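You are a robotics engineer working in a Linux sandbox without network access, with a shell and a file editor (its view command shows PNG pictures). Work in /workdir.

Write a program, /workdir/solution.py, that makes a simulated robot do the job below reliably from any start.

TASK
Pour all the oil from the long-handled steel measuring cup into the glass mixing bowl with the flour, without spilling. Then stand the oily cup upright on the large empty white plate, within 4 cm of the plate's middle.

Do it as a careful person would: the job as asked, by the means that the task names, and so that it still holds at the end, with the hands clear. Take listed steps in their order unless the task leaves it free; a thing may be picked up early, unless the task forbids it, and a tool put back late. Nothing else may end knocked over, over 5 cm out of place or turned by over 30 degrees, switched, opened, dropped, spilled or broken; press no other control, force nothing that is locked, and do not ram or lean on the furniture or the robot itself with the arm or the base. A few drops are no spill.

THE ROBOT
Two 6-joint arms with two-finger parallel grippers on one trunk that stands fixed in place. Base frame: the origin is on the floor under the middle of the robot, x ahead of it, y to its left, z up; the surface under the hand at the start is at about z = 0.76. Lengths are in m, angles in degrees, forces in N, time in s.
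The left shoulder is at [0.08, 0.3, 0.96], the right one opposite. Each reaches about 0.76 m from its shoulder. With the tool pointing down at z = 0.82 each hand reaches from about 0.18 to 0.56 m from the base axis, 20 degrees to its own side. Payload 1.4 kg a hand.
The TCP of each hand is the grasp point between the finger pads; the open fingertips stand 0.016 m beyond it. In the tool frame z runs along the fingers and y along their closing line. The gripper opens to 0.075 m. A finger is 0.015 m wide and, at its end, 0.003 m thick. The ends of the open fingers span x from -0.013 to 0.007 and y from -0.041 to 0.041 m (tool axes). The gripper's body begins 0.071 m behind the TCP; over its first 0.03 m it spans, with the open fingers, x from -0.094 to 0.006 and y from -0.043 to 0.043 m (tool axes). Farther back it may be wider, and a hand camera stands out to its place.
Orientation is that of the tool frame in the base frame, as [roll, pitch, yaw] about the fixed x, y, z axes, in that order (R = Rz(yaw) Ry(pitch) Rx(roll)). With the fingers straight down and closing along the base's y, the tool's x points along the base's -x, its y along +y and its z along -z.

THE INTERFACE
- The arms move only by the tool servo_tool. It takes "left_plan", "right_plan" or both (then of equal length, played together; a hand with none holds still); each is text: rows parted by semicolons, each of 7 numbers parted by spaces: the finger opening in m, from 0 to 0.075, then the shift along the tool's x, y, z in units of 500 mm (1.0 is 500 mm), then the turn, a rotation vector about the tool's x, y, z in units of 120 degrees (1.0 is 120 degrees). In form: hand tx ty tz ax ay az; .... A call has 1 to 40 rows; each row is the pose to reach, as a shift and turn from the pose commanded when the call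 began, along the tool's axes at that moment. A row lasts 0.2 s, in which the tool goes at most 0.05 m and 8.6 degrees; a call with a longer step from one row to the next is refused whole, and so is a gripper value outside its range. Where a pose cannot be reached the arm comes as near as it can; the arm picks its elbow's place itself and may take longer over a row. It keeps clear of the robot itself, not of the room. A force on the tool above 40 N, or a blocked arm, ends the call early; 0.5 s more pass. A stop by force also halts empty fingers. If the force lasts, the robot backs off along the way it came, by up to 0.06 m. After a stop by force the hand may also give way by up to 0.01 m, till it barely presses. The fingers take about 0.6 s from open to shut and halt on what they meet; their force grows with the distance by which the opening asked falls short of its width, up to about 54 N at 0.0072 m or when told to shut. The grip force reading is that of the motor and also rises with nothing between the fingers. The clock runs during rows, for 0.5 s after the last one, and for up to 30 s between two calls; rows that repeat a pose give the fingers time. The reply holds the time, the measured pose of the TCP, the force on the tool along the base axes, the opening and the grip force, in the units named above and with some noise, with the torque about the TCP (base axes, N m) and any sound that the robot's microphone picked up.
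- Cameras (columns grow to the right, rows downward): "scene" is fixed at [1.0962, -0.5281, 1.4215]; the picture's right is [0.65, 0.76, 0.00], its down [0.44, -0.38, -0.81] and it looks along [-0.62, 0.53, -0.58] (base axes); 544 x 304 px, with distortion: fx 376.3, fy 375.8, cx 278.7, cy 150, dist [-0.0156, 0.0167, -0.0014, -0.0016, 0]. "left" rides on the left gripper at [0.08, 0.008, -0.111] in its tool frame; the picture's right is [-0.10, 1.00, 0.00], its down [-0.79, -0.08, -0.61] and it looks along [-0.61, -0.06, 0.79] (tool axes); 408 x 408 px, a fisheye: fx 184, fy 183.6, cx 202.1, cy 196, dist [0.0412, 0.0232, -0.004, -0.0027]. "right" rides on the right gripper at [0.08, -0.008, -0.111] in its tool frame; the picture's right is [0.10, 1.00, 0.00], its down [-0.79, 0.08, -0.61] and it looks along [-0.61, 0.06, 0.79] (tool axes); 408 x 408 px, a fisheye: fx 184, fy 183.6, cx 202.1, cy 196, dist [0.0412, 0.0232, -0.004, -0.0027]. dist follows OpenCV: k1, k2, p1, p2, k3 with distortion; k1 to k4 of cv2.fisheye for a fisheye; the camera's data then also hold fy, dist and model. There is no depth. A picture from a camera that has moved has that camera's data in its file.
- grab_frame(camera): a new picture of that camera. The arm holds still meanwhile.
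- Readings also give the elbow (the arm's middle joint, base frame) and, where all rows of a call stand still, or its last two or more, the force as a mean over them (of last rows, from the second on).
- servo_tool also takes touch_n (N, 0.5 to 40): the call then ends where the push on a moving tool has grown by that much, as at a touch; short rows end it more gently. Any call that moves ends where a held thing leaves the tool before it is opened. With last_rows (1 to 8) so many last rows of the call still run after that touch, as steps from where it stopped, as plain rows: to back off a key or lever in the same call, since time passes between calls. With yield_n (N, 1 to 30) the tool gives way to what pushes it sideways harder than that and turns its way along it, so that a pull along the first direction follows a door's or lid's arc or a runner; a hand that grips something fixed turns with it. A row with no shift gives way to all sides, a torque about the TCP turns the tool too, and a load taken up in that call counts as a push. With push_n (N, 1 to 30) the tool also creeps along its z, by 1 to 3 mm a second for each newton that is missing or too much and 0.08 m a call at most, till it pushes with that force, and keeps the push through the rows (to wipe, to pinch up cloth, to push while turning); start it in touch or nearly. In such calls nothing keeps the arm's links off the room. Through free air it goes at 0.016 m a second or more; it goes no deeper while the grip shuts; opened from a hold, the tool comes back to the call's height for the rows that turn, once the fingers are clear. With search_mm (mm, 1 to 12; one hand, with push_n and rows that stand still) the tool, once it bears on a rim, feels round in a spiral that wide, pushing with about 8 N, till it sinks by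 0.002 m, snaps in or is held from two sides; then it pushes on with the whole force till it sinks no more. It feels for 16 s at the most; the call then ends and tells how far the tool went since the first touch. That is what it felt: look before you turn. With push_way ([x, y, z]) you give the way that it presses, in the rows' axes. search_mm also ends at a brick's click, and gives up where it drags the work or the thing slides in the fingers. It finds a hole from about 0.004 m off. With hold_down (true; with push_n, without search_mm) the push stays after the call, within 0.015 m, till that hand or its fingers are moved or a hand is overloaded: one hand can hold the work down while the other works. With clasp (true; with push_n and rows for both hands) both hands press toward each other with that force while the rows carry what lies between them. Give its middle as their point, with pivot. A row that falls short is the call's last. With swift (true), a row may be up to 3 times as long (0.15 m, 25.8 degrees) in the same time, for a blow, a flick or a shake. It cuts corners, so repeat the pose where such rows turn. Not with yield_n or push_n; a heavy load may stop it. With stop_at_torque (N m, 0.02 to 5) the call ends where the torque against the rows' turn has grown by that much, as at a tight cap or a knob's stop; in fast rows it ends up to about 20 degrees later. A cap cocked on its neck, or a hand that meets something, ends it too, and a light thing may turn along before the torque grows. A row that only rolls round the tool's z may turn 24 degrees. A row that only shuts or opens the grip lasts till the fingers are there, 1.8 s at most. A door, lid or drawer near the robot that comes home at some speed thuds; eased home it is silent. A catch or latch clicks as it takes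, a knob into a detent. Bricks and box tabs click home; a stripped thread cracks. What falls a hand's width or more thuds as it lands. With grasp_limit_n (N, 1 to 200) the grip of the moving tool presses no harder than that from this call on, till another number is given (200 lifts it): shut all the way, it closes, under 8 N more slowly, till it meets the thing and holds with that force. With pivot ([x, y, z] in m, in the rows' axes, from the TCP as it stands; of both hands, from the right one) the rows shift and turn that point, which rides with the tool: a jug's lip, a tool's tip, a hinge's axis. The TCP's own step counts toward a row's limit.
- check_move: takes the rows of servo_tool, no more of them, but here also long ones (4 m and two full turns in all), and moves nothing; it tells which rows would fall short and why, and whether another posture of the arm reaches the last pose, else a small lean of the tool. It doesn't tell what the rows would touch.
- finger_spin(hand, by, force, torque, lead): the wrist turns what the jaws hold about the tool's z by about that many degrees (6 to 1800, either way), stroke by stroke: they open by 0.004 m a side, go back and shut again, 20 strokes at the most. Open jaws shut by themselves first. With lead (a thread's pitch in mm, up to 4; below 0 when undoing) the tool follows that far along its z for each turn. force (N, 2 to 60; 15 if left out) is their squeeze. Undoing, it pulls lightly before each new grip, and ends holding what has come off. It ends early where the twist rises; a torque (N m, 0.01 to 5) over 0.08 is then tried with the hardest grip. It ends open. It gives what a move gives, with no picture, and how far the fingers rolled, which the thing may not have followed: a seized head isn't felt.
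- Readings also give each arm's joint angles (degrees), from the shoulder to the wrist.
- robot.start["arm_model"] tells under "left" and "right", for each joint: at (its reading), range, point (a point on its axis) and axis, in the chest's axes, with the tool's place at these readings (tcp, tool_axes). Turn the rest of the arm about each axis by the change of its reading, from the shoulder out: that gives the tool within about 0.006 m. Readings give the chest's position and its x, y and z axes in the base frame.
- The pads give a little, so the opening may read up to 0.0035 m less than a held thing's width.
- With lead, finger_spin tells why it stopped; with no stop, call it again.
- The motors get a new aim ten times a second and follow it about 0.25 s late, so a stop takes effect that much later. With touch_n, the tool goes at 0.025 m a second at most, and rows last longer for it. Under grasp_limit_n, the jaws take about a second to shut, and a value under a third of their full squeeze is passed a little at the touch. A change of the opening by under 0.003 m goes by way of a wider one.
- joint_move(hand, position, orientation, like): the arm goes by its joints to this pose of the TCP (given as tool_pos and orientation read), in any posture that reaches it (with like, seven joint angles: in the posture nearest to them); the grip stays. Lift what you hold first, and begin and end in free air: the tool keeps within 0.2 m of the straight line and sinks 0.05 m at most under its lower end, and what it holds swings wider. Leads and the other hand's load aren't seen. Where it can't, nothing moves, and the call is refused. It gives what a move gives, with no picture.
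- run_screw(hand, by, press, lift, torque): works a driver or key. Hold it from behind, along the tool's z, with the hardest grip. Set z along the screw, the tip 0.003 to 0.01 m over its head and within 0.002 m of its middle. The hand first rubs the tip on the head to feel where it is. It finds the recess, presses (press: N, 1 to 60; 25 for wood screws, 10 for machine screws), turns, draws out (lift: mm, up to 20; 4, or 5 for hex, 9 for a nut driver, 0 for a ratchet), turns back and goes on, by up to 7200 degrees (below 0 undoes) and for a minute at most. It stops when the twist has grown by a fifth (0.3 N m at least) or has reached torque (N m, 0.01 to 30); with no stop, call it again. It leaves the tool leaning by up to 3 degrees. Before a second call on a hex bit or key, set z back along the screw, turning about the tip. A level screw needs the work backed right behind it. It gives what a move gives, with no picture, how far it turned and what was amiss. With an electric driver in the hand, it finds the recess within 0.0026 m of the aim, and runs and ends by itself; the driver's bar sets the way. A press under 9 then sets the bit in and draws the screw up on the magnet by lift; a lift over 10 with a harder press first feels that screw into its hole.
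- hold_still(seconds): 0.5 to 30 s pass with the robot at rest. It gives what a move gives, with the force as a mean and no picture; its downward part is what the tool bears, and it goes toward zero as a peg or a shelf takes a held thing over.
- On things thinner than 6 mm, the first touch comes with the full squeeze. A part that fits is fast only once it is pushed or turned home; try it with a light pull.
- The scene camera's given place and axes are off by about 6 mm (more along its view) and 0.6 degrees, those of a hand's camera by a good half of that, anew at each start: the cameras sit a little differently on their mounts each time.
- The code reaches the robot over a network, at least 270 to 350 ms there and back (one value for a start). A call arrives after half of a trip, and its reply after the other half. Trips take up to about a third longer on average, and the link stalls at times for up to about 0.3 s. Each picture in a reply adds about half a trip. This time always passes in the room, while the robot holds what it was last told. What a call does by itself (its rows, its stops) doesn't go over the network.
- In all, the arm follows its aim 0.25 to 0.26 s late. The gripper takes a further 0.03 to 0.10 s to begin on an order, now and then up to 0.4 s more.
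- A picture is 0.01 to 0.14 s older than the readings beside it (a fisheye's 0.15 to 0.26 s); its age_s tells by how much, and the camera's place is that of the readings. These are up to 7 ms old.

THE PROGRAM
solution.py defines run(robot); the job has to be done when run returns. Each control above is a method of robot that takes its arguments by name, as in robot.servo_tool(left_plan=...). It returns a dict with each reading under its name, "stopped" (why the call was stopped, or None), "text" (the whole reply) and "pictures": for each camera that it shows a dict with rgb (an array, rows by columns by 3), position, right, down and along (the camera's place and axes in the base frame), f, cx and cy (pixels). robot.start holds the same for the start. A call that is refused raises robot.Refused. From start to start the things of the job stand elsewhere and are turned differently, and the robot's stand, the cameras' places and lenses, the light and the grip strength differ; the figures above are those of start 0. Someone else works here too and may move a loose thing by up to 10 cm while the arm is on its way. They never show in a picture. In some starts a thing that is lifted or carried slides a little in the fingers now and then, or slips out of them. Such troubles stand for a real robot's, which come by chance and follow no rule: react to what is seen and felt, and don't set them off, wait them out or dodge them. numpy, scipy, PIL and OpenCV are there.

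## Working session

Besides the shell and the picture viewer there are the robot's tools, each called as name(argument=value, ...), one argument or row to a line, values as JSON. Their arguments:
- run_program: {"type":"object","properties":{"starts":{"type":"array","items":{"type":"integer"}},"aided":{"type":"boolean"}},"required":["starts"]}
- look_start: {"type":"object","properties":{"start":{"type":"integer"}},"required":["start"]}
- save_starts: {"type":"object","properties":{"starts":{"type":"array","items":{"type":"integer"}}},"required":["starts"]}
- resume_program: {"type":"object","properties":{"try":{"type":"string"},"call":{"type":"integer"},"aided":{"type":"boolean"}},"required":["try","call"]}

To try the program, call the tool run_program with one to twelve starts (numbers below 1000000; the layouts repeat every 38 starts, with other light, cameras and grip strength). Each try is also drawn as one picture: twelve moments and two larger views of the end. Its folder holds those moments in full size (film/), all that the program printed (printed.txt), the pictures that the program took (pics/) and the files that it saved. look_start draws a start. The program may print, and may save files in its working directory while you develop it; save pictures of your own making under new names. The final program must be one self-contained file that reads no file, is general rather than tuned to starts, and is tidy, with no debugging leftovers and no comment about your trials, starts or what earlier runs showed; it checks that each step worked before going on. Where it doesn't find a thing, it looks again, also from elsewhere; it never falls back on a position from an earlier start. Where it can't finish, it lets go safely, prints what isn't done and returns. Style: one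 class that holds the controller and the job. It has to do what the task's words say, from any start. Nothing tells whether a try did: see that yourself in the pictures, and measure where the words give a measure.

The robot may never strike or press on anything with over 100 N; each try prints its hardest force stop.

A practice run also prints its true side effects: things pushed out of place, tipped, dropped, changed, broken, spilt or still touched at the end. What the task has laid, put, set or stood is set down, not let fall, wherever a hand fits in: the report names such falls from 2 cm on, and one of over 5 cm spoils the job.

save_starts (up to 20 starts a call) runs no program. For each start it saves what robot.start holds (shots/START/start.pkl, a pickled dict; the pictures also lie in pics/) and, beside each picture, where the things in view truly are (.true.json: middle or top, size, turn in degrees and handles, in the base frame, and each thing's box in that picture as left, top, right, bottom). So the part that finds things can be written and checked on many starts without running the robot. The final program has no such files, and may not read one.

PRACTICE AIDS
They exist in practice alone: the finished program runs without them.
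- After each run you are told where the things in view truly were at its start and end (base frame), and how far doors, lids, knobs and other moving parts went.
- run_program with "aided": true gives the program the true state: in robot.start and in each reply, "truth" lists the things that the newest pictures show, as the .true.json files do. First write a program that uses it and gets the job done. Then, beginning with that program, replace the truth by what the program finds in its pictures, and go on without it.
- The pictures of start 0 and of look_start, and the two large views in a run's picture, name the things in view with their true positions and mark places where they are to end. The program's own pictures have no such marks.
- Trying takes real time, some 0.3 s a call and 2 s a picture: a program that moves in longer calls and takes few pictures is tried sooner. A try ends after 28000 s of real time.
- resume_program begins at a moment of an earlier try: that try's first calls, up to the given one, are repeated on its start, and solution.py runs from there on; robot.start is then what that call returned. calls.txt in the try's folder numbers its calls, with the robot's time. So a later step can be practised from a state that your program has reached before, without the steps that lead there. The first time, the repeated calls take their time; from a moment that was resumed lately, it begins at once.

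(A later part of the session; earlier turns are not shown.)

```bash
cd /workdir && cat dev/p_fit.py dev/p_arm.py
```

```text
# ---------------------------------------------------------------- the cup's pose from its outline

def cup_outline(eye):
    """The cup's edges as seen from a point in its frame: short curves (first the 8 of its mouth) and their weights."""
    toward, half = bearing(eye), np.degrees(np.arccos(min(CUP_RADIUS / np.hypot(*eye[:2]), 0.9)))
    share = np.linspace(0.1, 0.9, 5)
    curves = [CUP_RADIUS * heading(toward + 45 * (k + share - 0.5)) for k in range(8)]
    root, tip = np.array([0.045, 0.0, -0.0015]), np.array([HANDLE_END - HANDLE_WIDTH / 2, 0.0, -0.001])
    curves.append(tip + HANDLE_WIDTH / 2 * heading(140 * (share - 0.5)))
    weights = [1.0] * 8 + [1.5]
    for side in (-1, 1):
        edge = np.linspace(root + [0, side * 0.44 * HANDLE_WIDTH, 0], tip + [0, side * 0.5 * HANDLE_WIDTH, 0], 10)
        curves += [edge[:5], edge[5:]]
        depth = 0.85 * share[:, None]
        radius = CUP_RADIUS + depth * (CUP_FOOT_RADIUS - CUP_RADIUS)
        curves.append(radius * heading(toward + side * half) - depth * CUP_HEIGHT * UP)
        curves.append((CUP_FOOT_RADIUS - 0.004) * heading(toward + side * (10 + 55 * share)) - (CUP_HEIGHT - 0.002) * UP)
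        weights += [0.8, 1.2, 0.8, 0.6]
    return np.array(curves), np.array(weights) / np.sum(weights)


def slope_image(picture, blur):
    """Slopes of brightness and of blueness, along the columns and the rows."""
    colours = picture["colours"]
    return np.stack([ndimage.gaussian_filter(channel, blur, order=order) * blur for channel in
                     (colours.mean(-1), 0.7 * blueness(colours)) for order in ((0, 1), (1, 0))], -1)


def outline_match(picture, slopes, outline, poses, softness):
    """For each pose, how well (0 to 1) edges of the picture run along the outline; the mouth is best dark inside."""
    curves, weights = outline
    pixels = project(picture, place(poses, curves.reshape(-1, 3))).reshape(poses.shape[:-2] + curves.shape[:2] + (2,))
    tangent = np.gradient(pixels, axis=-2)
    tangent /= np.linalg.norm(tangent, axis=-1, keepdims=True) + 1e-9
    slope = sample(slopes, pixels) * in_picture(picture, pixels)[..., None]
    across = slope[..., 1::2] * tangent[..., :1] - slope[..., ::2] * tangent[..., 1:]
    size = np.linalg.norm(slope, axis=-1, keepdims=True)
    across = (across * np.linalg.norm(across, axis=-1, keepdims=True) / (size + 1e-9) / (size + softness)).mean(-2)
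    match = np.linalg.norm(across, axis=-1)
    match[..., :8] = np.maximum(across[..., :8, 0], 0.5 * match[..., :8])
    return match @ weights


def climb(score, start, spread, rounds, count=200):
    """The numbers near a start that score highest, by drawing samples round the best ones again and again."""
    random, mean, scatter = np.random.default_rng(0), np.array(start, float), np.diag(np.square(spread))
    for _ in range(rounds):
        trials = random.multivariate_normal(mean, scatter, count)
        best = trials[np.argsort(-score(trials))[:count // 8]]
        scatter = 0.3 * scatter + 0.7 * (best - mean).T @ (best - mean) / len(best)
        mean = best.mean(0)
    return mean


def fit_cup(picture, guess, off, askew):
    """(cup pose, match) near a guess that is about so far off (m) and so far askew (degrees)."""
    sight = np.array(picture["position"]) - guess[:3, 3]
    axes = turn("z", bearing(sight)) @ turn("y", -np.degrees(np.arctan2(sight[2], np.hypot(*sight[:2]))))
    outline, usual = cup_outline(sight @ guess[:3, :3]), np.repeat([off, askew], 3)

    def poses(numbers):
        rotation = Rotation.from_rotvec(numbers[..., 3:], degrees=True).as_matrix()
        return frame(guess[:3, 3] + numbers[..., :3] @ axes.T, rotation @ guess[:3, :3])

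    def scorer(blur, softness):
        slopes = slope_image(picture, blur)
        return lambda numbers: (outline_match(picture, slopes, outline, poses(numbers), softness)
                                - 0.005 * np.sum((numbers / usual) ** 2, -1))

    coarse, fine = scorer(1.6, 0.015), scorer(0.8, 0.025)
    steps = np.arange(-3 * off, 3.01 * off, 0.003)
    grid = np.array(list(itertools.product(off * np.arange(-2, 3), steps, steps, [0], [0], [-askew, 0, askew])))
    values, found = coarse(grid), []
    for _ in range(4):
        start = grid[np.argmax(values)]
        values[np.linalg.norm(grid[:, 1:3] - start[1:3], axis=1) < 0.007] = -np.inf
        rough = climb(coarse, start, np.minimum(usual, [0.012, 0.002, 0.002, 2.5, 2.5, 4.0]), 6)
        found.append(climb(fine, rough, [0.004, 0.001, 0.001, 1.2, 1.2, 1.5], 8))
    best = poses(found[np.argmax(fine(np.array(found)))])
    in_view = in_picture(picture, project(picture, place(best, outline[0]))).mean(-1) @ outline[1]
    return best, outline_match(picture, slope_image(picture, 1.0), outline, best, 0.012) / max(in_view, 0.75)


# ---------------------------------------------------------------- the arms

SIDES = ("left", "right")
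BASE = {"left": np.array([0.06, 0.3, 0.96]), "right": np.array([0.06, -0.3, 0.96])}
SHOULDER_OUT, UPPER_ARM, FOREARM, WRIST = 0.02, 0.264, 0.2522, 0.074
FOREARM_RISE = 13.76
TCP_FROM_WRIST = np.array([0.044, 0.0, 0.1663])
HAND_CAMERA = np.array([0.085, 0.0, -0.117])
FINGERS_AHEAD = np.array([[0.0, 0.0, 1.0], [0.0, 1.0, 0.0], [-1.0, 0.0, 0.0]])
JOINT_LOW = np.array([-120.0, -88.0, -72.0, -88.0, -88.0, -118.0])
JOINT_HIGH = np.array([120.0, 118.0, 85.0, 88.0, 88.0, 118.0])
JOINT_LAG = np.array([0.2, 0.6, 0.3, 0.4, 0.3, 0.25])      # how far friction holds a joint behind its command
JOINT_ERROR = np.array([0.7, 1.3, 1.4, 1.5, 1.4, 2.0])     # how far a joint commonly lies from its reading

# Balls (x, y, z, radius) that cover the hand, in the tool's frame, and the cup, in its own.
FINGER_BALLS = np.array([[x, side * y, z, r] for side in (-1, 1) for x, y, z, r in
                         ((-0.003, 0.022, 0.008, 0.009), (-0.012, 0.026, -0.022, 0.018))])
PALM_BALLS = np.array([[x, side * y, z, r] for side in (-1, 1) for x, y, z, r in
                       ((-0.03, 0.03, -0.056, 0.028), (-0.018, 0.022, -0.086, 0.028), (-0.07, 0.022, -0.086, 0.028))]
                      + [[-0.044, 0, -0.125, 0.036], [0.035, 0, -0.115, 0.012], [*HAND_CAMERA, 0.017]])
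HAND_BALLS = np.vstack([FINGER_BALLS, PALM_BALLS])
HANDLE_BALLS = np.array([[x, 0, 0, 0.009] for x in np.linspace(0.046, HANDLE_END - 0.007, 6)])
CUP_BALLS = np.vstack([[[*(radius * heading(angle)[:2]), z, 0.002] for angle in range(0, 360, 45) for radius, z in
                        ((CUP_RADIUS, 0.0), (CUP_FOOT_RADIUS, 0.002 - CUP_HEIGHT))], HANDLE_BALLS])
CUP_COVER = np.vstack([[0, 0, -CUP_HEIGHT / 2, 0.05], HANDLE_BALLS + [0, 0, 0, 0.005]])


def moved_balls(pose, balls):
    return np.column_stack([place(pose, balls[:, :3]), balls[:, 3]])


def aim(yaw, tilt):
    """Tool orientation with the fingers leaning from straight down toward a yaw and closing level."""
    return turn("z", yaw) @ turn("y", 90.0 - np.asarray(tilt)) @ FINGERS_AHEAD


def joints_for(side, pose):
    """Joint angles for a tool pose, elbow up, and how much farther (m) the arm could stretch."""
    wrist = pose[..., :3, 3] - pose[..., :3, :3] @ TCP_FROM_WRIST - BASE[side]
    swing = bearing(wrist)
    hand = turn("z", -swing) @ pose[..., :3, :3] @ FINGERS_AHEAD.T
    pitch = np.arctan2(-hand[..., 2, 0], hand[..., 0, 0])
    yaw = np.degrees(np.arcsin(np.clip(hand[..., 1, 0], -1, 1)))
    roll = np.degrees(np.arctan2(-hand[..., 1, 2], hand[..., 1, 1]))
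    out = np.hypot(wrist[..., 0], wrist[..., 1]) - SHOULDER_OUT - WRIST * np.cos(pitch)
    rise = wrist[..., 2] + WRIST * np.sin(pitch)
    span = np.hypot(out, rise)
    at_shoulder = np.arccos(np.clip((UPPER_ARM ** 2 + span ** 2 - FOREARM ** 2) / (2 * UPPER_ARM * span), -1, 1))
    at_elbow = np.arccos(np.clip((UPPER_ARM ** 2 + FOREARM ** 2 - span ** 2) / (2 * UPPER_ARM * FOREARM), -1, 1))
    shoulder = 90 - np.degrees(np.arctan2(rise, out) + at_shoulder)
    elbow = 90 + FOREARM_RISE - np.degrees(at_elbow)
    joints = np.stack([swing, shoulder, elbow, np.degrees(pitch) - shoulder - elbow, yaw, roll], -1)
    return joints, UPPER_ARM + FOREARM - span


def arm_at(side, joints):
    """Tool pose at these joint angles, and the places of the shoulder, the elbow and the two wrist joints."""
    swing, shoulder, elbow, pitch, yaw, roll = np.moveaxis(joints, -1, 0)
    plane = turn("z", swing)
    points = [BASE[side] + SHOULDER_OUT * plane[..., 0]]
    for length, dip in ((UPPER_ARM, shoulder - 90), (FOREARM, shoulder + elbow - FOREARM_RISE),
                        (WRIST, shoulder + elbow + pitch)):
        points.append(points[-1] + length * (plane @ turn("y", dip))[..., 0])
    rotation = plane @ turn("y", shoulder + elbow + pitch) @ turn("z", yaw) @ turn("x", roll) @ FINGERS_AHEAD
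    return frame(points[-1] + rotation @ TCP_FROM_WRIST, rotation), np.stack(points, -2)


def reconcile(side, views, offsets, cup):
    """(joint offsets, cup pose, misfit) near the given ones that best explain views of the standing cup.

    A view is the joints' readings and the cup's pose in the tool's frame. The misfit is about 1 for sound views.
    """
    joints, in_hand = (np.array(column) for column in zip(*views))

    def estimate(numbers):
        moved = shifted(cup, at_height(0.01 * numbers[6:8], 0.0)) @ frame(np.zeros(3), turn("z", 2.0 * numbers[8]))
        return offsets + JOINT_ERROR * numbers[:6], moved

    def errors(numbers):
        new_offsets, new_cup = estimate(numbers)
        off = np.linalg.inv(new_cup) @ arm_at(side, joints + new_offsets)[0] @ in_hand
        return np.append(off[:, :3, 3] / 0.003, Rotation.from_matrix(off[:, :3, :3]).as_rotvec(degrees=True) / 1.2)

    best = optimize.least_squares(lambda numbers: np.append(numbers, errors(numbers)), np.zeros(9)).x
    return *estimate(best), np.sqrt(np.mean(errors(best) ** 2))


def link_balls(side, joints, per_link):
    """Middles and radii of balls along the arm's links."""
    points = arm_at(side, joints)[1]
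    shares = np.linspace(0, 1, per_link + 1)[1:, None]
    middles = [points[..., k, None, :] * (1 - shares) + points[..., k + 1, None, :] * shares for k in range(3)]
    return np.concatenate(middles, -2), np.repeat([0.04, 0.04, 0.05], per_link)


def gap(middles, radii, posts):
    """Least distance from balls to upright cylinders (x, y, radius, top)."""
    least = np.inf
    for x, y, radius, top in posts:
        beside, above = np.hypot(middles[..., 0] - x, middles[..., 1] - y) - radius, middles[..., 2] - top
        distance = np.where((beside > 0) & (above > 0), np.hypot(beside, above), np.maximum(beside, above))
        least = np.minimum(least, (distance - radii).min(-1))
    return least


def clearances(side, poses, posts, grip=None):
    """For the table and each post, the room left by the arm, the hand and the cup if it is held in this grip.

    Only a third of the room beside a tall post counts.
    """
    parts = [link_balls(side, joints_for(side, poses)[0], 2), (place(poses, HAND_BALLS[:, :3]), HAND_BALLS[:, 3])]
    if grip is not None:
        parts.append((place(poses @ np.linalg.inv(grip), CUP_BALLS[:, :3]), CUP_BALLS[:, 3]))
    return np.array([(np.min([gap(*part, [post]) for part in parts], 0) - 0.006) / (3 if post[3] > BOWL_TOP else 1)
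                     for post in [(0.0, 0.0, 10.0, TABLE), *posts]])


def reach_ease(side, poses):
    """How comfortably the arm reaches tool poses: under 0 it does not, 1 is ample."""
    joints, spare = joints_for(side, poses)
    travel = np.minimum(joints - JOINT_LOW, JOINT_HIGH - joints).min(-1)
    return np.minimum(np.minimum(spare / 0.04, (travel - 4) / 12), 1.0)


def ease(side, poses, posts, grip=None):
    """How comfortably the arm takes tool poses among the posts, on the same scale."""
    return np.minimum(reach_ease(side, poses), clearances(side, poses, posts, grip).min(0) / 0.02)


def sweep(side, start, goal, lift, pull):
    """A path (as a function of its share, 0 to 1) that swings round the arm's base, bowed up and inward."""
    swings = [bearing(pose[:3, 3] - BASE[side]) for pose in (start, goal)]
    pivots = [frame(BASE[side], turn("z", swing)) for swing in swings]
    straight = line(*(np.linalg.inv(pivot) @ pose for pivot, pose in zip(pivots, (start, goal))))

    def path(shares):
        bow = frame(np.sin(np.pi * shares)[:, None] * [-pull, 0, lift])
        return frame(BASE[side], turn("z", swings[0] + shares * (swings[1] - swings[0]))) @ bow @ straight(shares)
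    return path


def best_sweep(side, start, goal, posts, grip):
    """The least bowed sweep that keeps clear of everything, or None."""
    best, least = None, np.inf
    for bow in itertools.product((0, 0.015, 0.03, 0.06, 0.1, 0.16), (0, 0.03, 0.07, 0.13)):
        path = sweep(side, start, goal, *bow)
        poses = path(np.linspace(0.04, 0.96, 24))
        room, short = clearances(side, poses, posts, grip), np.maximum(-reach_ease(side, poses), 0)
        cost = sum(bow) + 3 * np.sum(np.maximum(1 - room / 0.03, 0) ** 3, 0).mean() + short.mean()
        if cost < least and room[:, 3:].min() > -0.004:
            best, least = path, cost
    return best


def line(start, goal):
    """The straight path between two poses, as a function of its share."""
    twist = Rotation.from_matrix(goal[:3, :3] @ start[:3, :3].T).as_rotvec()

    def path(shares):
        return frame(start[:3, 3] + shares[:, None] * (goal[:3, 3] - start[:3, 3]),
                     Rotation.from_rotvec(shares[:, None] * twist).as_matrix() @ start[:3, :3])
    return path


def shifted(pose, shift):
    return frame(shift) @ pose


def raised(side, poses, lift):
    """Poses lifted along an arc that starts straight up and bends toward the arm's base."""
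    return shifted(poses, lift * UP + 2.5 * lift ** 2 * heading(bearing(BASE[side] - poses[..., :3, 3])))
```

```bash
cd /workdir && cat dev/p_plan.py dev/p_dev.py dev/build.sh dev/tr.sh dev/logs.py
```

```text
# ---------------------------------------------------------------- ways to hold, pour and set down

TILTS = np.arange(26.0, 59.0, 4.0)
RIM_TILTS = (34.0, 42.0, 50.0, 56.0, 61.0)
POUR_HEIGHT, POUR_ROLL = BOWL_TOP + 0.085, 108.0
SIGHT_LIFTS, CARRY_LIFT = (0.16, 0.125, 0.09), 0.045
PAST_MIDDLE = 0.021


def handle_grip(tilt):
    """Tool pose in the cup's frame that pinches the handle by its edges, coming from its end."""
    return frame([0.082, 0.0, -0.008], aim(180.0, tilt))


def rim_grip(yaw, tilt, hand):
    """Tool pose in the cup's frame that pinches its wall, to the tool's left (hand 1) or right (-1) of its middle."""
    return frame((CUP_RADIUS - 0.003) * heading(yaw + 90.0 * hand) + 0.005 * heading(yaw) - 0.009 * UP, aim(yaw, tilt))


def by_handle(grip):
    return np.linalg.norm(grip[:2, 3]) > CUP_RADIUS + 0.015


def standing(xy, yaw, rim=RIM):
    """Pose of the upright cup."""
    return frame(at_height(xy, rim), turn("z", yaw))


def pick_ease(side, tool, posts, lifts=SIGHT_LIFTS[::2]):
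    """Ease of a tool pose and of the poses that lie by these lifts above it."""
    return np.min([ease(side, raised(side, tool, lift), posts) for lift in (0.0, *lifts)], 0)


def pouring(bowl, ways, shares):
    """Cup poses along a pour, which rolls it about its handle with the lip over the bowl.

    A way is (yaw, side of the roll, swing while it rolls, nose-up pitch at first, offset along, offset across).
    """
    yaw, side, swing, pitch, along, across = np.moveaxis(np.asarray(ways)[..., None, :], -1, 0)
    offset = along[..., None] * heading(yaw) + (across + 0.012 * side)[..., None] * heading(yaw + 90)
    return frame(at_height(bowl, POUR_HEIGHT) + offset, turn("z", yaw + swing * (shares - 0.5))
                 @ turn("y", pitch * (1 - shares)) @ turn("x", side * POUR_ROLL * shares))


def best_pour(side, grip, bowl, posts):
    """(ease, way) of the best way to pour."""
    homeward = bearing(BASE[side][:2] - bowl)
    ways = np.array(list(itertools.product(homeward + np.arange(-30, 31, 10), (-1, 1), (-20, 0, 20), (0, 10),
                                           (-0.015, 0.0, 0.015, 0.03, 0.042), (-0.018, 0.0, 0.018))))
    values = ease(side, pouring(bowl, ways, np.linspace(0, 1, 4)) @ grip, posts, grip).min(1)
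    best = np.argmax(np.minimum(values, 0.8) - np.sum((ways[:, 2:] / [100, 50, 0.05, 0.05]) ** 2, 1))
    return values[best], ways[best]


def best_stand(side, grip, plate, posts):
    """(ease, cup pose) of the best way to stand the cup on the plate, with cup and handle astride its middle."""
    aside = np.arange(-60, 61, 10)
    yaws = bearing(BASE[side][:2] - plate) + aside
    cups = standing(plate - PAST_MIDDLE * heading(yaws)[:, :2], yaws, PLATE_FLOOR + CUP_HEIGHT)
    values = pick_ease(side, cups @ grip, posts, [0.08])
    best = np.argmax(values - np.abs(aside) / 600)
    return values[best], cups[best]


def handle_ease(side, cups, posts, afterwards):
    """For cup poses and each tilt, the ease of taking the handle and of what is to follow in that grip."""
    return np.minimum(pick_ease(side, cups[..., None, :, :] @ handle_grip(TILTS), posts), afterwards)


def shift_grips(side, cup, posts):
    """(ease, grip) for the ways in which this hand can take the cup just to move it."""
    outward = bearing(cup[:3, 3] - BASE[side]) - bearing(cup[:3, 0])
    grips = list(handle_grip(TILTS[::2]))
    for aside, tilt, hand in itertools.product(range(-70, 71, 10), RIM_TILTS, (-1, 1)):
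        grip = rim_grip(outward + aside, tilt, hand)
        spans = np.linalg.norm(place(grip, HAND_BALLS[:, :3])[:, None] - HANDLE_BALLS[:, :3], axis=-1)
        if (spans - HAND_BALLS[:, 3:] - HANDLE_BALLS[:, 3]).min() > 0.012:
            grips.append(grip)
    values = pick_ease(side, cup @ np.array(grips), posts)
    return [(value, grip) for value, grip in zip(values, grips) if value >= 0]


def best_shift(side, grips, targets, worth, posts):
    """(score, grip, target) of the best way to set the cup down at one of the targets, given what each is worth."""
    best = (-np.inf, None, None)
    for taking, grip in grips:
        moving = np.minimum(taking, pick_ease(side, targets @ grip, posts, [0.07]))
        scores = np.where(moving < 0, -np.inf, worth + np.minimum(moving, 0.5) + 0.5 * by_handle(grip))
        if scores.max() > best[0]:
            best = (scores.max(), grip, targets[np.argmax(scores)])
    return best




# ================= DEV ONLY
import pickle, traceback, time
np.set_printoptions(precision=1, suppress=True, linewidth=200)
LOG = []; STACK = []; OUT = []; EXTRA = True
def say(*a): OUT.append(' '.join(str(x) for x in a))
class Rec:
    def __init__(s, r): s.r = r; s.start = r.start; s.Refused = r.Refused; s.last = r.start; s.job = None; s.n = 0; s.truth = {}
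    def __getattr__(s, name):
        def call(**kw):
            o = getattr(s.r, name)(**kw); s.n += 1
            if 'time_s' in o and 'left_tool_pos' in o: s.last = o
            for t in o.get('truth', []): s.truth[t['name']] = t
            j = s.job
            LOG.append(dict(n=s.n, call=name, kw=kw, out=o, last={k: v for k, v in s.last.items() if k not in ('pictures', 'arm_model')}, stack=list(STACK),
                            state=pickle.loads(pickle.dumps({k: v for k, v in vars(j).items() if k not in ('robot', 'reading', 'scene')}))))
            if o.get('stopped'): say('  STOP', s.n, o['stopped'])
            return o
        return call
def true_cup(job):
    c = job.robot.truth.get('measuring cup')
    return f"TRUE {np.array(c['centre'])*1e3} yaw {c['yaw']} tilt {c['tilt']} h {np.array(c['handles'][0])*1e3}" if c else ''
def wrapm(name, after=None, before=None):
    f = getattr(Job, name)
    def g(self, *a, **k):
        STACK.append(name)
        if before: before(self, *a)
        try: r = f(self, *a, **k)
        finally: STACK.pop()
        if after: after(self, r, *a)
        return r
    setattr(Job, name, g)
def head(self): return f"{self.robot.n:3d} t{self.reading['time_s']:.0f} {'/'.join(STACK[1:])}"
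def a_play(self, r, side, poses):
    P = self.pose(side); G = poses[-1]
    say(head(self), side[0], len(poses), 'pos', P[:3, 3] * 1e3, 'err', (P - G)[:3, 3] * 1e3, Rotation.from_matrix(P[:3, :3] @ G[:3, :3].T).as_rotvec(degrees=True), 'op %.1f' % (1e3 * self.reading[side + '_opening']), 'dr', self.droop[side][1:4], 'F', self.reading[side + '_wrist_force'])
def a_survey(self, r, *a): say(head(self), 'survey', {k: (v * 1e3).round().tolist() for k, v in self.things.items()}, 'missing', set(THINGS) - set(r), true_cup(self))
def a_sight(self, r, side, *a): say(head(self), 'sight', r, 'cup', self.cup[:3, 3] * 1e3, '%.1f' % bearing(self.cup[:3, 0]), 'offsets', self.offsets[side], 'shift', self.scene_shift * 1e3, true_cup(self))
def a_mouth(self, r, cup): say(head(self), 'mouth', None if r is None else ((r - cup[:3, 3]) * 1e3, 'oil %.2f' % oil_share(self.scene, r)))
def a_things(self, r, p): say(head(self), 'things', p['model'][:4], {k: (v * 1e3).round().tolist() for k, v in r.items()}) if p['model'] == 'fisheye' else 0
_rec = reconcile
def reconcile(*a):
    r = _rec(*a); say('      misfit %.2f' % r[2]); return r
def a_find(self, r, *a): say(head(self), 'find_cup', None if r is None else (r[:3, 3] * 1e3, bearing(r[:3, 0])))
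def b_take(self, side, grip): 
    t = self.cup @ grip; m = f"take {side} {'handle' if by_handle(grip) else 'rim'} az {bearing(t[:3, 2]):.0f} tilt {np.degrees(np.arccos(-t[2, 2])):.0f}"; say(head(self), m); print(m, end='; ')
def snap(self, *a):
    if EXTRA and self.side:
        STACK.append('snap'); self.robot.grab_frame(camera=self.side); self.robot.grab_frame(camera='scene'); STACK.pop()
        c = self.pose(self.side) @ np.linalg.inv(self.grip)
        say(head(self), 'snap believed', place(c, np.array([[.0435, 0, -.026]]))[0] * 1e3, '%.0f' % bearing(c[:3, 0]), 'tilt %.0f' % np.degrees(np.arccos(min(1, c[2, 2]))), true_cup(self))
_fit = fit_cup
def fit_cup(*a, **k):
    r = _fit(*a, **k); say('      match %.2f moved %.0f' % (r[1], 1e3 * apart(r[0], a[1])[0])); return r
for n in [n for n in vars(Job) if not n.startswith('_') and n not in ('run', 'work', 'pose', 'read_pose', 'read_joints', 'posts', 'held_cup', 'to_pour', 'pinches')]:
    wrapm(n, dict(play=a_play, survey=a_survey, sight_cup=a_sight, find_cup=a_find, find_mouth=a_mouth, find_things=a_things, travel=lambda s, r, side, *a: snap(s) if side == s.side else 0, take=snap, lower=snap, pour=snap).get(n), dict(take=b_take).get(n))
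def run(robot):
    rec = Rec(robot); job = Job(rec); rec.job = job
    LOG.append(dict(n=0, call='start', out=robot.start))
    try: job.run()
    except Exception: say(traceback.format_exc()); print(traceback.format_exc()[-600:])
    finally:
        pickle.dump(LOG, open('log.pkl', 'wb')); open('trace.txt', 'w').write('\n'.join(OUT))
#!/bin/bash
# build.sh [dev]  -> /workdir/solution.py
cd /workdir/dev; cat p_head.py p_scene.py p_fit.py p_arm.py p_plan.py p_job.py > ../solution.py
[ "$1" = dev ] && cat p_dev.py >> ../solution.py
python3 -c "import ast;ast.parse(open('/workdir/solution.py').read())"; wc -l ../solution.py
#!/bin/bash
# tr.sh run [from to]: compact trace
f=/workdir/runs/$1/trace.txt
if [ -n "$2" ]; then awk -v a=$2 -v b=$3 '{n=$1+0} ($1 ~ /^[0-9]+$/ ){cur=n} (cur>=a && cur<=b)' $f | sed -E 's/ F \[.*//; s/ +/ /g; s/\/follow//; s/ h \[.*//; s/np.float64//; s/array//; s/\.0([],])/\1/g' | cut -c1-200
else grep -E " sight |snap|find_cup|STOP|match|misfit|mouth|things fish| take (left|right)|set_fingers|Error" $f | sed -E 's/ F \[.*//; s/ +/ /g; s/np.float64//; s/array//; s/ h \[.*//; s/ err .* op/ op/; s/ dr .*//; s/snap believed//; s/\.0([],])/\1/g; s/ ([a-z_]+\/)+/ /' | awk '/^ (match|misfit)/{printf "%s;",$0; next}{print}' | cut -c1-260; fi
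import pickle,numpy as np,cv2,glob,os
def L(run): return pickle.load(open(f'/workdir/runs/{run}/log.pkl','rb'))
def pic(e): return list(e['out']['pictures'].values())[0]
def tcup(e):
    c=[t for t in e['out'].get('truth',[]) if t['name']=='measuring cup']; return c[0] if c else None
def zoom(p,c,r,S=400,flip=None):
    k=S/(2*r); M=np.array([[k,0,-k*(c[0]-r)],[0,k,-k*(c[1]-r)]]); im=cv2.warpAffine(np.ascontiguousarray(p['rgb'][...,::-1]),M,(S,S),flags=cv2.INTER_CUBIC)
    return np.ascontiguousarray(im[::-1,::-1]) if p['model']=='fisheye' else im
def label(im,t):
    im=np.ascontiguousarray(im); cv2.putText(im,t,(3,14),0,.45,(0,0,0),3); cv2.putText(im,t,(3,14),0,.45,(0,255,255),1); return im
def sheet(I,n=4,f='/workdir/out/a.png'):
    I=list(I)+[0*I[0]]*(-len(I)%n); cv2.imwrite(f,np.vstack([np.hstack(I[k:k+n]) for k in range(0,len(I),n)]))
exec(''.join(open('/workdir/dev/'+f).read() for f in ('p_head.py','p_scene.py','p_fit.py','p_arm.py','p_plan.py')))
np.set_printoptions(precision=1,suppress=True,linewidth=200)
def cupzoom(e,run='',r=None,S=400):
    p=pic(e); c=tcup(e)
    px=project(p,np.array([c['centre']]))[0] if c else np.array([200,150])
    return label(zoom(p,px,r or (90 if p['model']=='fisheye' else 45),S),f"{run} {e['n']} {'/'.join(e['stack'][1:])}")
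def frames(l): return [e for e in l[1:] if e['call']=='grab_frame']
def readpose(last,side): return frame(last[side+'_tool_pos'],Rotation.from_euler('xyz',last[side+'_orientation'],degrees=True).as_matrix())
def truecup(c): return standing(np.array(c['centre'])-.0435*heading(c['yaw']),c['yaw'],c['foot_top_z'][1])
def sights(pat='0[1-9]*'):
    out=[]
    for f in sorted(glob.glob(f'/workdir/runs/{pat}/log.pkl')):
        run=f.split('/')[-2]
        for e in frames(L(run)):
            if 'sight_cup' in e['stack'] and tcup(e):
                p=dict(pic(e)); p['colours']=balanced(p); side=e['kw']['camera']
                out.append(dict(run=run,n=e['n'],p=p,side=side,hand=readpose(e['last'],side),cup=truecup(tcup(e)),e=e))
    return out
def overlay(p,pose,r=60,S=400,curves=None):
    c=project(p,place(pose,np.array([[.03,0,-.015]])))[0]; k=S/(2*r)
    M=np.array([[k,0,-k*(c[0]-r)],[0,k,-k*(c[1]-r)]]); im=cv2.warpAffine(np.ascontiguousarray(p['rgb'][...,::-1]),M,(S,S),flags=cv2.INTER_CUBIC)
    for pts in cup_outline((np.array(p['position'])-pose[:3,3])@pose[:3,:3])[0]:
        for q in project(p,place(pose,pts)): cv2.circle(im,tuple(int(round(v)) for v in M@[*q,1]),1,(0,0,255),-1)
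    return np.ascontiguousarray(im[::-1,::-1]) if p['model']=='fisheye' else im
```

```bash
cd /workdir && cat dev/p_job.py
```

```text
# ---------------------------------------------------------------- the job

# For each thing: how it is found, the least score that counts, and the room it takes (radius, top).
THINGS = {"plate": (plate_score, 0.45, PLATE_RADIUS, PLATE_TOP), "bowl": (flour_score, 0.55, BOWL_RADIUS, BOWL_TOP),
          "dish": (dish_score, 0.2, DISH_RADIUS, DISH_TOP), "bottle": (cap_score, 0.35, BOTTLE_RADIUS, BOTTLE_TOP)}
PARKED = {"left": frame([0.33, 0.42, 1.08], aim(20, 30)), "right": frame([0.33, -0.42, 1.08], aim(-20, 30))}
LOOKOUTS = {"left": frame([0.45, 0.2, 1.08], aim(-20, 32)), "right": frame([0.45, -0.2, 1.08], aim(20, 32))}
OPEN = 0.042
MOST_STEPS, MOST_POURS = 24, 3


class Job:
    """Moves the arms, keeps track of the things on the table and works through the task."""

    def __init__(self, robot):
        self.robot = robot
        self.reading = robot.start
        self.opening = {side: OPEN for side in SIDES}
        self.command = {side: self.read_joints(side) for side in SIDES}
        self.droop = {side: np.zeros(6) for side in SIDES}      # what each joint's command must add for its load
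        self.offsets = {side: np.zeros(6) for side in SIDES}    # how far each joint truly lies from its reading
        self.stopped = None                                     # the arm that was stopped and has yet to recover
        self.scene, self.scene_shift = None, np.zeros(3)        # the shift brings that camera into line with the hand
        self.things = {}
        self.cup = None                                         # its pose where it stands or last stood
        self.side = self.grip = None                            # the hand that holds it, and that hand's pose on it
        self.full, self.pours = True, 0

    # ---- moving

    def read_pose(self, side):
        angles = self.reading[f"{side}_orientation"]
        return frame(self.reading[f"{side}_tool_pos"], Rotation.from_euler("xyz", angles, degrees=True).as_matrix())

    def read_joints(self, side):
        return joints_for(side, self.read_pose(side))[0]

    def pose(self, side):
        """The tool's true pose, as far as it is known."""
        return arm_at(side, self.read_joints(side) + self.offsets[side])[0]

    def play(self, side, poses):
        """One call of the arm. The rows lead the poses by the joints' lag and droop, and keep within their range."""
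        wanted, before = joints_for(side, poses)[0] - self.offsets[side], self.read_joints(side)
        lead, commands = self.command[side] - before - self.droop[side], []
        for joints, step in zip(wanted, np.diff(wanted, axis=0, prepend=[before])):
            lead = np.clip(lead + 3 * step, -JOINT_LAG, JOINT_LAG)
            commands.append(np.clip(joints + lead + self.droop[side], JOINT_LOW, JOINT_HIGH))
        steps = np.linalg.inv(arm_at(side, self.command[side])[0]) @ arm_at(side, np.array(commands))[0]
        rows = np.column_stack([np.full(len(steps), self.opening[side]), steps[:, :3, 3] / 0.5,
                                Rotation.from_matrix(steps[:, :3, :3]).as_rotvec(degrees=True) / 120])
        plan = "; ".join(" ".join(f"{number:.5f}" for number in row) for row in rows)
        self.reading = self.robot.servo_tool(**{f"{side}_plan": plan})
        if self.reading["stopped"] or "out of reach" in self.reading["text"]:
            self.command[side] = self.read_joints(side)
        else:
            self.command[side] = commands[-1]
            self.droop[side] += 0.7 * (commands[-1] - lead - self.read_joints(side) - self.droop[side])
        if self.reading["stopped"]:
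            self.stopped = side
            raise InterruptedError(f"The {side} arm was stopped: {self.reading['stopped']}")

    def follow(self, side, path, speed, legs=1):
        """Go along a path at up to this speed (m/s), in legs that each start and end gently."""
        def duration(curve):
            samples = curve(np.linspace(0, 1, 21))
            distance, degrees = apart(samples[:-1], samples[1:])
            return 20 * 1.5 * max(distance.max(), degrees.max() / 170) / speed

        for first, last in itertools.pairwise(np.linspace(0, 1, max(legs, int(duration(path) / 7) + 1) + 1)):
            off = np.linalg.inv(path(np.array([first]))[0]) @ self.pose(side)

            def leg(shares):
                return path(first + shares * (last - first)) @ line(off, np.eye(4))(shares)

            shares = np.linspace(0, 1, int(np.clip(np.ceil(duration(leg) / 0.2), 2, 39)) + 1)[1:]
            self.play(side, leg(np.append(shares ** 2 * (3 - 2 * shares), 1.0)))

    def settle(self, side, goal, within):
        """Work the soft joints up to a pose close by. Returns the distance that is left."""
        for _ in range(4):
            distance, degrees = apart(self.pose(side), goal)
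            if distance < within and degrees < 500 * within:
                break
            self.follow(side, line(self.pose(side), goal), 0.06)
        return apart(self.pose(side), goal)[0]

    def go(self, side, goal, speed, within):
        self.follow(side, line(self.pose(side), goal), speed)
        return self.settle(side, goal, within)

    def travel(self, side, goal, within):
        """Swing to a pose, clear of everything."""
        grip = self.grip if side == self.side else None
        path = best_sweep(side, self.pose(side), goal, self.posts(), grip)
        if path is None:
            raise RuntimeError(f"the {side} arm has no clear way")
        self.follow(side, path, 0.2 if grip is None else 0.1 if self.full else 0.14)
        self.settle(side, goal, within)

    def set_fingers(self, side, opening):
        self.opening[side] = opening
        self.play(side, np.array([self.pose(side)] * 5))

    def rise(self, side):
        """Lift the hand above everything on the table; it leans forward so that its camera goes straight up."""
        hand, leaning = shifted(self.pose(side), 0.05 * UP), aim(0, 35)
        self.follow(side, line(self.pose(side), hand), 0.1)
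        above = at_height(hand[:3, 3] + (hand[:3, :3] - leaning) @ HAND_CAMERA, PARKED[side][2, 3])
        self.follow(side, line(hand, frame(above, leaning)), 0.2)

    def park(self):
        """Take the empty hands out of the cameras' way."""
        for side in SIDES:
            if apart(self.pose(side), PARKED[side])[0] > 0.05:
                self.travel(side, PARKED[side], 0.03)

    # ---- seeing

    def posts(self):
        return [(*xy, *THINGS[name][2:]) for name, xy in self.things.items()]

    def held_cup(self):
        return self.pose(self.side) @ np.linalg.inv(self.grip)

    def look(self, camera):
        """A new picture, with the camera's place corrected, its colours balanced and the arms masked."""
        picture = dict(self.robot.grab_frame(camera=camera)["pictures"][camera])
        fix = self.pose(camera) @ np.linalg.inv(self.read_pose(camera)) if camera in SIDES else frame(self.scene_shift)
        picture["position"] = place(fix, np.array([picture["position"]]))[0]
        for axis in ("right", "down", "along"):
            picture[axis] = fix[:3, :3] @ picture[axis]
        picture.update(colours=balanced(picture), hidden=np.zeros(picture["rgb"].shape[:2], np.uint8))
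        for side in SIDES:
            middles, radii = link_balls(side, self.read_joints(side), 8)
            picture = masked(picture, np.column_stack([middles, radii + 0.01]))
            picture = masked(picture, moved_balls(self.pose(side), HAND_BALLS))
        return picture

    def find_things(self, picture):
        """The places of the things that a picture shows. With the cup in hand they are sought near their last places."""
        known = {}
        if self.grip is not None:
            picture, known = masked(picture, moved_balls(self.held_cup(), CUP_COVER)), self.things
        places = {name: peak(score(picture), least, known.get(name)) for name, (score, least, *_) in THINGS.items()}
        return {name: xy for name, xy in places.items() if xy is not None}

    def find_cup(self, picture):
        """Pose of the cup if it is seen standing on the table or on the plate, else None."""
        rim = RIM
        xy = peak(mouth_score(picture, rim), 0.45)
        if xy is not None and "plate" in self.things and np.linalg.norm(xy - self.things["plate"]) < PLATE_RADIUS:
            rim = PLATE_FLOOR + CUP_HEIGHT
            xy = peak(mouth_score(picture, rim), 0.4, xy)
        if xy is None:
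            return None
        yaws = np.arange(-180, 180, 1.5)
        return standing(xy, yaws[np.argmax(handle_score(picture, at_height(xy, rim), yaws))], rim)

    def find_mouth(self, cup):
        """The middle of the cup's mouth if the scene picture shows it near this pose, else None."""
        xy = peak(mouth_score(self.scene, cup[2, 3]), 0.4, cup[:2, 3], 0.035)
        return None if xy is None else at_height(xy, cup[2, 3])

    def survey(self):
        """Look over the table and note where the things are. Returns the names of those that were seen."""
        self.scene = self.look("scene")
        found = self.find_things(self.scene)
        self.things.update(found)
        return set(found)

    def search(self):
        """Find the cup and the things, first with the scene camera; for what that misses, the hands look too."""
        for _ in range(2):
            self.park()
            seen = self.survey()
            cup = self.find_cup(self.scene)
            for side in SIDES:
                if cup is not None and {"bowl", "plate"} <= seen and (self.cup is not None or seen == set(THINGS)):
                    break
                self.travel(side, LOOKOUTS[side], 0.03)
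                picture = self.look(side)
                self.park()
                found = self.find_things(picture)
                shifts = [self.things[name] - found[name] for name in seen & set(found)]
                shift = np.median(shifts, 0) if shifts else np.zeros(2)
                self.things.update({name: xy + shift for name, xy in found.items() if name not in seen})
                seen |= set(found)
                if cup is None:
                    cup = self.find_cup(dict(picture, position=picture["position"] + at_height(shift, 0.0)))
            missing = ["cup"] * (cup is None) + sorted({"plate", "bowl" if self.full else "plate"} - seen)
            if not missing:
                self.cup = cup
                return
        raise RuntimeError(f"the {' and the '.join(missing)} could not be found")

    def has_stayed(self, name):
        """Whether a thing is seen where it was. If no camera sees it, the cup is set down to free the view."""
        before = self.things[name]
        if name not in self.survey():
            found = self.find_things(self.look(self.side))
            if name not in found:
                self.set_aside()
                return False
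            self.things[name] = found[name]
        return np.linalg.norm(self.things[name] - before) < 0.025

    def check_oil(self, middle):
        """Note it if the scene picture shows oil in the cup's mouth."""
        if middle is not None and oil_share(self.scene, middle) > 0.1:
            self.full = True

    def sight_cup(self, side, grip):
        """Come down toward a grip and fix the cup in the hand's camera on the way. True if the views agree.

        The cup stands level at a known height, so the views also show how far the arm's joints are off.
        """
        first, offsets, views = self.cup, self.offsets[side], []
        for lift in SIGHT_LIFTS:
            self.go(side, raised(side, self.cup @ grip, lift), 0.08, 0.015)
            off, askew = (0.006, 1.5) if views else (0.015, 3.0)
            seen, match = fit_cup(self.look(side), self.cup, off, askew)
            if match > 0.52 and apart(seen, self.cup)[0] < 3.5 * off:
                views.append((self.read_joints(side), np.linalg.inv(self.pose(side)) @ seen))
                self.offsets[side], self.cup, misfit = reconcile(side, views, offsets, first)
        if len(views) < 2 or misfit > 2.0:
            self.offsets[side], self.cup = offsets, first
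            return False
        shift = self.cup[:3, 3] - first[:3, 3]
        self.scene_shift = self.scene_shift + shift
        self.things = {name: xy + shift[:2] for name, xy in self.things.items()}
        return True

    # ---- planning

    def to_pour(self):
        return self.full and self.pours < MOST_POURS

    def prospects(self):
        """For each hand and tilt of the handle grip, the ease of the rest of the job, or else of its next step."""
        posts, grips = self.posts(), handle_grip(TILTS)
        stand = np.array([[best_stand(side, grip, self.things["plate"], posts)[0] for grip in grips] for side in SIDES])
        if not self.to_pour():
            return dict(zip(SIDES, stand))
        pour = np.array([[best_pour(side, grip, self.things["bowl"], posts)[0] for grip in grips] for side in SIDES])
        both = np.minimum(pour, stand)
        return dict(zip(SIDES, both if both.max() > 0.1 else pour))

    def resting_places(self, cup):
        """Poses on bare cloth round the cup's present place, and what each is worth for taking it up again."""
        posts, prospects = self.posts(), self.prospects()
        spots = GRID[::10, ::10][clutter(masked(self.scene, moved_balls(cup, CUP_COVER)))[::10, ::10] < 0.1]
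        spots = spots[gap(at_height(spots, TABLE)[:, None], CUP_RADIUS + 0.025, posts) > 0]
        if not len(spots):
            raise RuntimeError("there is no free place to set the cup down")
        distances = np.linalg.norm(spots - cup[:2, 3], axis=1)
        spots = spots[distances < distances.min() + 0.125]
        targets = standing(spots[:, None], np.arange(-180, 180, 10.0)).reshape(-1, 4, 4)
        value = np.max([handle_ease(side, targets, posts, prospects[side]).max(-1) for side in SIDES], 0)
        distance, degrees = apart(cup, targets)
        return targets, np.minimum(value, 0.6) - 1.5 * distance - degrees / 600

    def choose_grip(self):
        """(hand, grip): by the handle if the job can go on from there, else so as to move the cup to where it can."""
        posts, prospects = self.posts(), self.prospects()
        values = np.array([handle_ease(side, self.cup, posts, prospects[side]) for side in SIDES])
        hand, tilt = np.unravel_index(np.argmax(values), values.shape)
        if values.max() > 0.1:
            return SIDES[hand], handle_grip(TILTS[tilt])
        targets, worth = self.resting_places(self.cup)
        shifts = {side: best_shift(side, shift_grips(side, self.cup, posts), targets, worth, posts) for side in SIDES}
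        side = max(SIDES, key=lambda name: shifts[name][0])
        if shifts[side][1] is None:
            raise RuntimeError("neither hand can reach the cup")
        return side, shifts[side][1]

    # ---- the steps

    def pinches(self, side, grip):
        """Whether the fingers have halted at the width of the handle or of the wall."""
        low, high = (0.013, 0.021) if by_handle(grip) else (0.0025, 0.013)
        return low < self.reading[f"{side}_opening"] < high

    def take(self, side, grip):
        """Come down on the cup, pinch it and lift it. Where anything is amiss, the hand backs off instead."""
        self.travel(side, raised(side, self.cup @ grip, SIGHT_LIFTS[0]), 0.03)
        self.survey()
        cup = self.find_cup(self.scene)
        if cup is not None and apart(cup, self.cup)[0] > 0.03:
            return
        if not self.sight_cup(side, grip) or ease(side, self.cup @ grip, self.posts()) < -0.15:
            return
        tool = self.cup @ grip
        self.go(side, raised(side, tool, 0.03), 0.06, 0.004)
        if self.go(side, tool, 0.04, 0.003) < 0.007:
            self.set_fingers(side, 0.0)
        if not self.pinches(side, grip):
            return self.let_go(side)
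        self.side, self.grip = side, np.linalg.inv(self.cup) @ self.pose(side)
        self.go(side, raised(side, tool, CARRY_LIFT), 0.04, 0.008)

    def let_go(self, side):
        """Open the fingers and take the hand up off the cup."""
        self.side = self.grip = None
        self.droop[side] = np.zeros(6)
        self.set_fingers(side, OPEN)
        self.go(side, raised(side, self.pose(side), SIGHT_LIFTS[-1]), 0.08, 0.02)

    def lower(self, target):
        """Let the cup down in small steps until the hand no longer follows because the cup stands."""
        side, tool = self.side, target @ self.grip
        self.go(side, raised(side, tool, 0.018), 0.04, 0.004)
        shortfall = 0.0
        for _ in range(16):
            before = self.pose(side)[2, 3]
            step = frame(at_height(tool[:3, 3], before - 0.005), tool[:3, :3])
            self.follow(side, line(self.pose(side), step), 0.03)
            after = self.pose(side)[2, 3]
            shortfall = max(0.0, shortfall + 0.003 - (before - after))
            if shortfall > (0.004 if after < tool[2, 3] + 0.01 else 0.012) or after < tool[2, 3] - 0.015:
                break

    def set_down(self, target):
        self.travel(self.side, raised(self.side, target @ self.grip, CARRY_LIFT), 0.01)
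        self.lower(target)
        self.let_go(self.side)

    def set_aside(self):
        """Stand the cup on the table where a hand can go on with it."""
        target = best_shift(self.side, [(1.0, self.grip)], *self.resting_places(self.held_cup()), self.posts())[2]
        self.set_down(self.cup if target is None else target)

    def pour(self):
        """Carry the cup over the bowl and, once the bowl is seen to be still there, empty it."""
        side, grip = self.side, self.grip
        for lift in (0.02, 0.0):
            value, way = best_pour(side, grip, self.things["bowl"], self.posts())
            if value < -0.1:
                return self.set_aside()
            ready = pouring(self.things["bowl"], way, np.zeros(1))[0] @ grip
            self.travel(side, raised(side, ready, lift), 0.01)
            if lift and not self.has_stayed("bowl"):
                return

        def rolling(first, last):
            return lambda shares: pouring(self.things["bowl"], way, first + shares * (last - first)) @ grip

        self.follow(side, rolling(0, 0.3), 0.09, 2)
        self.settle(side, rolling(0, 0.3)(np.ones(1))[0], 0.006)
        self.follow(side, rolling(0.3, 1), 0.06, 4)
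        self.reading = self.robot.hold_still(seconds=4.0)
        overturned = self.held_cup()[2, 2] < -0.15 and self.pinches(side, grip)
        self.follow(side, rolling(1, 0), 0.12, 3)
        self.full, self.pours = not overturned, self.pours + 1
        self.go(side, raised(side, ready, 0.02), 0.08, 0.01)

    def set_on_plate(self):
        """Carry the cup over the plate and, once the plate is seen to be still there, stand it in its middle."""
        side, plate = self.side, self.things["plate"]
        value, target = best_stand(side, self.grip, plate, self.posts())
        if value < -0.1:
            return self.set_aside()
        self.travel(side, raised(side, target @ self.grip, 0.06), 0.01)
        if not self.has_stayed("plate"):
            return
        target = shifted(target, at_height(self.things["plate"] - plate, 0.0))
        for tries_left in (2, 1, 0):
            self.lower(target)
            self.scene = self.look("scene")
            middle = self.find_mouth(target)
            if middle is None or np.linalg.norm(middle - target[:3, 3]) < 0.008 or not tries_left:
                break
            self.grip = np.linalg.inv(frame(middle, self.held_cup()[:3, :3])) @ self.pose(side)
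            self.go(side, raised(side, self.pose(side), 0.022), 0.04, 0.008)
        self.let_go(side)

    def on_plate(self):
        """Whether both the cup's body and its middle, counting the handle, are near the middle of the plate."""
        ends = place(self.cup, np.array([[0, 0, 0], [(HANDLE_END - CUP_RADIUS) / 2, 0, 0]]))
        return np.linalg.norm(ends[:, :2] - self.things["plate"], axis=1).max() < 0.035

    def recover(self):
        """After a stop: bring the cup level and up if it is still held, else open the hand and lift it."""
        side, self.stopped = self.stopped, None
        if side == self.side and self.pinches(side, self.grip):
            cup = self.held_cup()
            self.go(side, raised(side, standing(cup[:3, 3], bearing(cup[:3, 0]), cup[2, 3]) @ self.grip, 0.03), 0.08, 0.01)
        else:
            self.let_go(side)

    def advance(self):
        """Do the next step that the state of things calls for. True once the job is seen to be done."""
        if self.stopped:
            self.recover()
        elif self.grip is None:
            self.search()
            self.check_oil(self.find_mouth(self.cup))
            if not self.to_pour() and self.on_plate():
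                return True
            self.take(*self.choose_grip())
        elif not self.pinches(self.side, self.grip):
            self.let_go(self.side)
        else:
            self.survey()
            self.check_oil(self.find_mouth(self.held_cup()))
            if not by_handle(self.grip):
                self.set_aside()
            elif self.to_pour():
                self.pour()
            else:
                self.set_on_plate()
        return False

    def work(self):
        for side in SIDES:
            self.rise(side)
        for _ in range(MOST_STEPS):
            try:
                if self.advance():
                    return
            except InterruptedError as stop:
                print(stop)
        raise RuntimeError("it took too many attempts")

    def give_up(self):
        """Put the cup back where it stood and take the hands away."""
        if self.stopped:
            self.recover()
        if self.grip is not None:
            self.set_down(self.cup)
        self.park()

    def run(self):
        troubles = (RuntimeError, InterruptedError, self.robot.Refused)
        try:
            self.work()
            print("The cup stands on the plate;", "oil may be left in it." if self.full else "its oil is in the bowl.")
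        except troubles as trouble:
            undone = "the oil is not poured and the cup" if self.full else "the oil is poured, but the cup"
            print(f"Not done: {undone} does not stand in the middle of the plate ({trouble}).")
            try:
                self.give_up()
            except troubles as further:
                print(f"The hands could not be taken clear ({further}).")


def run(robot):
    Job(robot).run()
```

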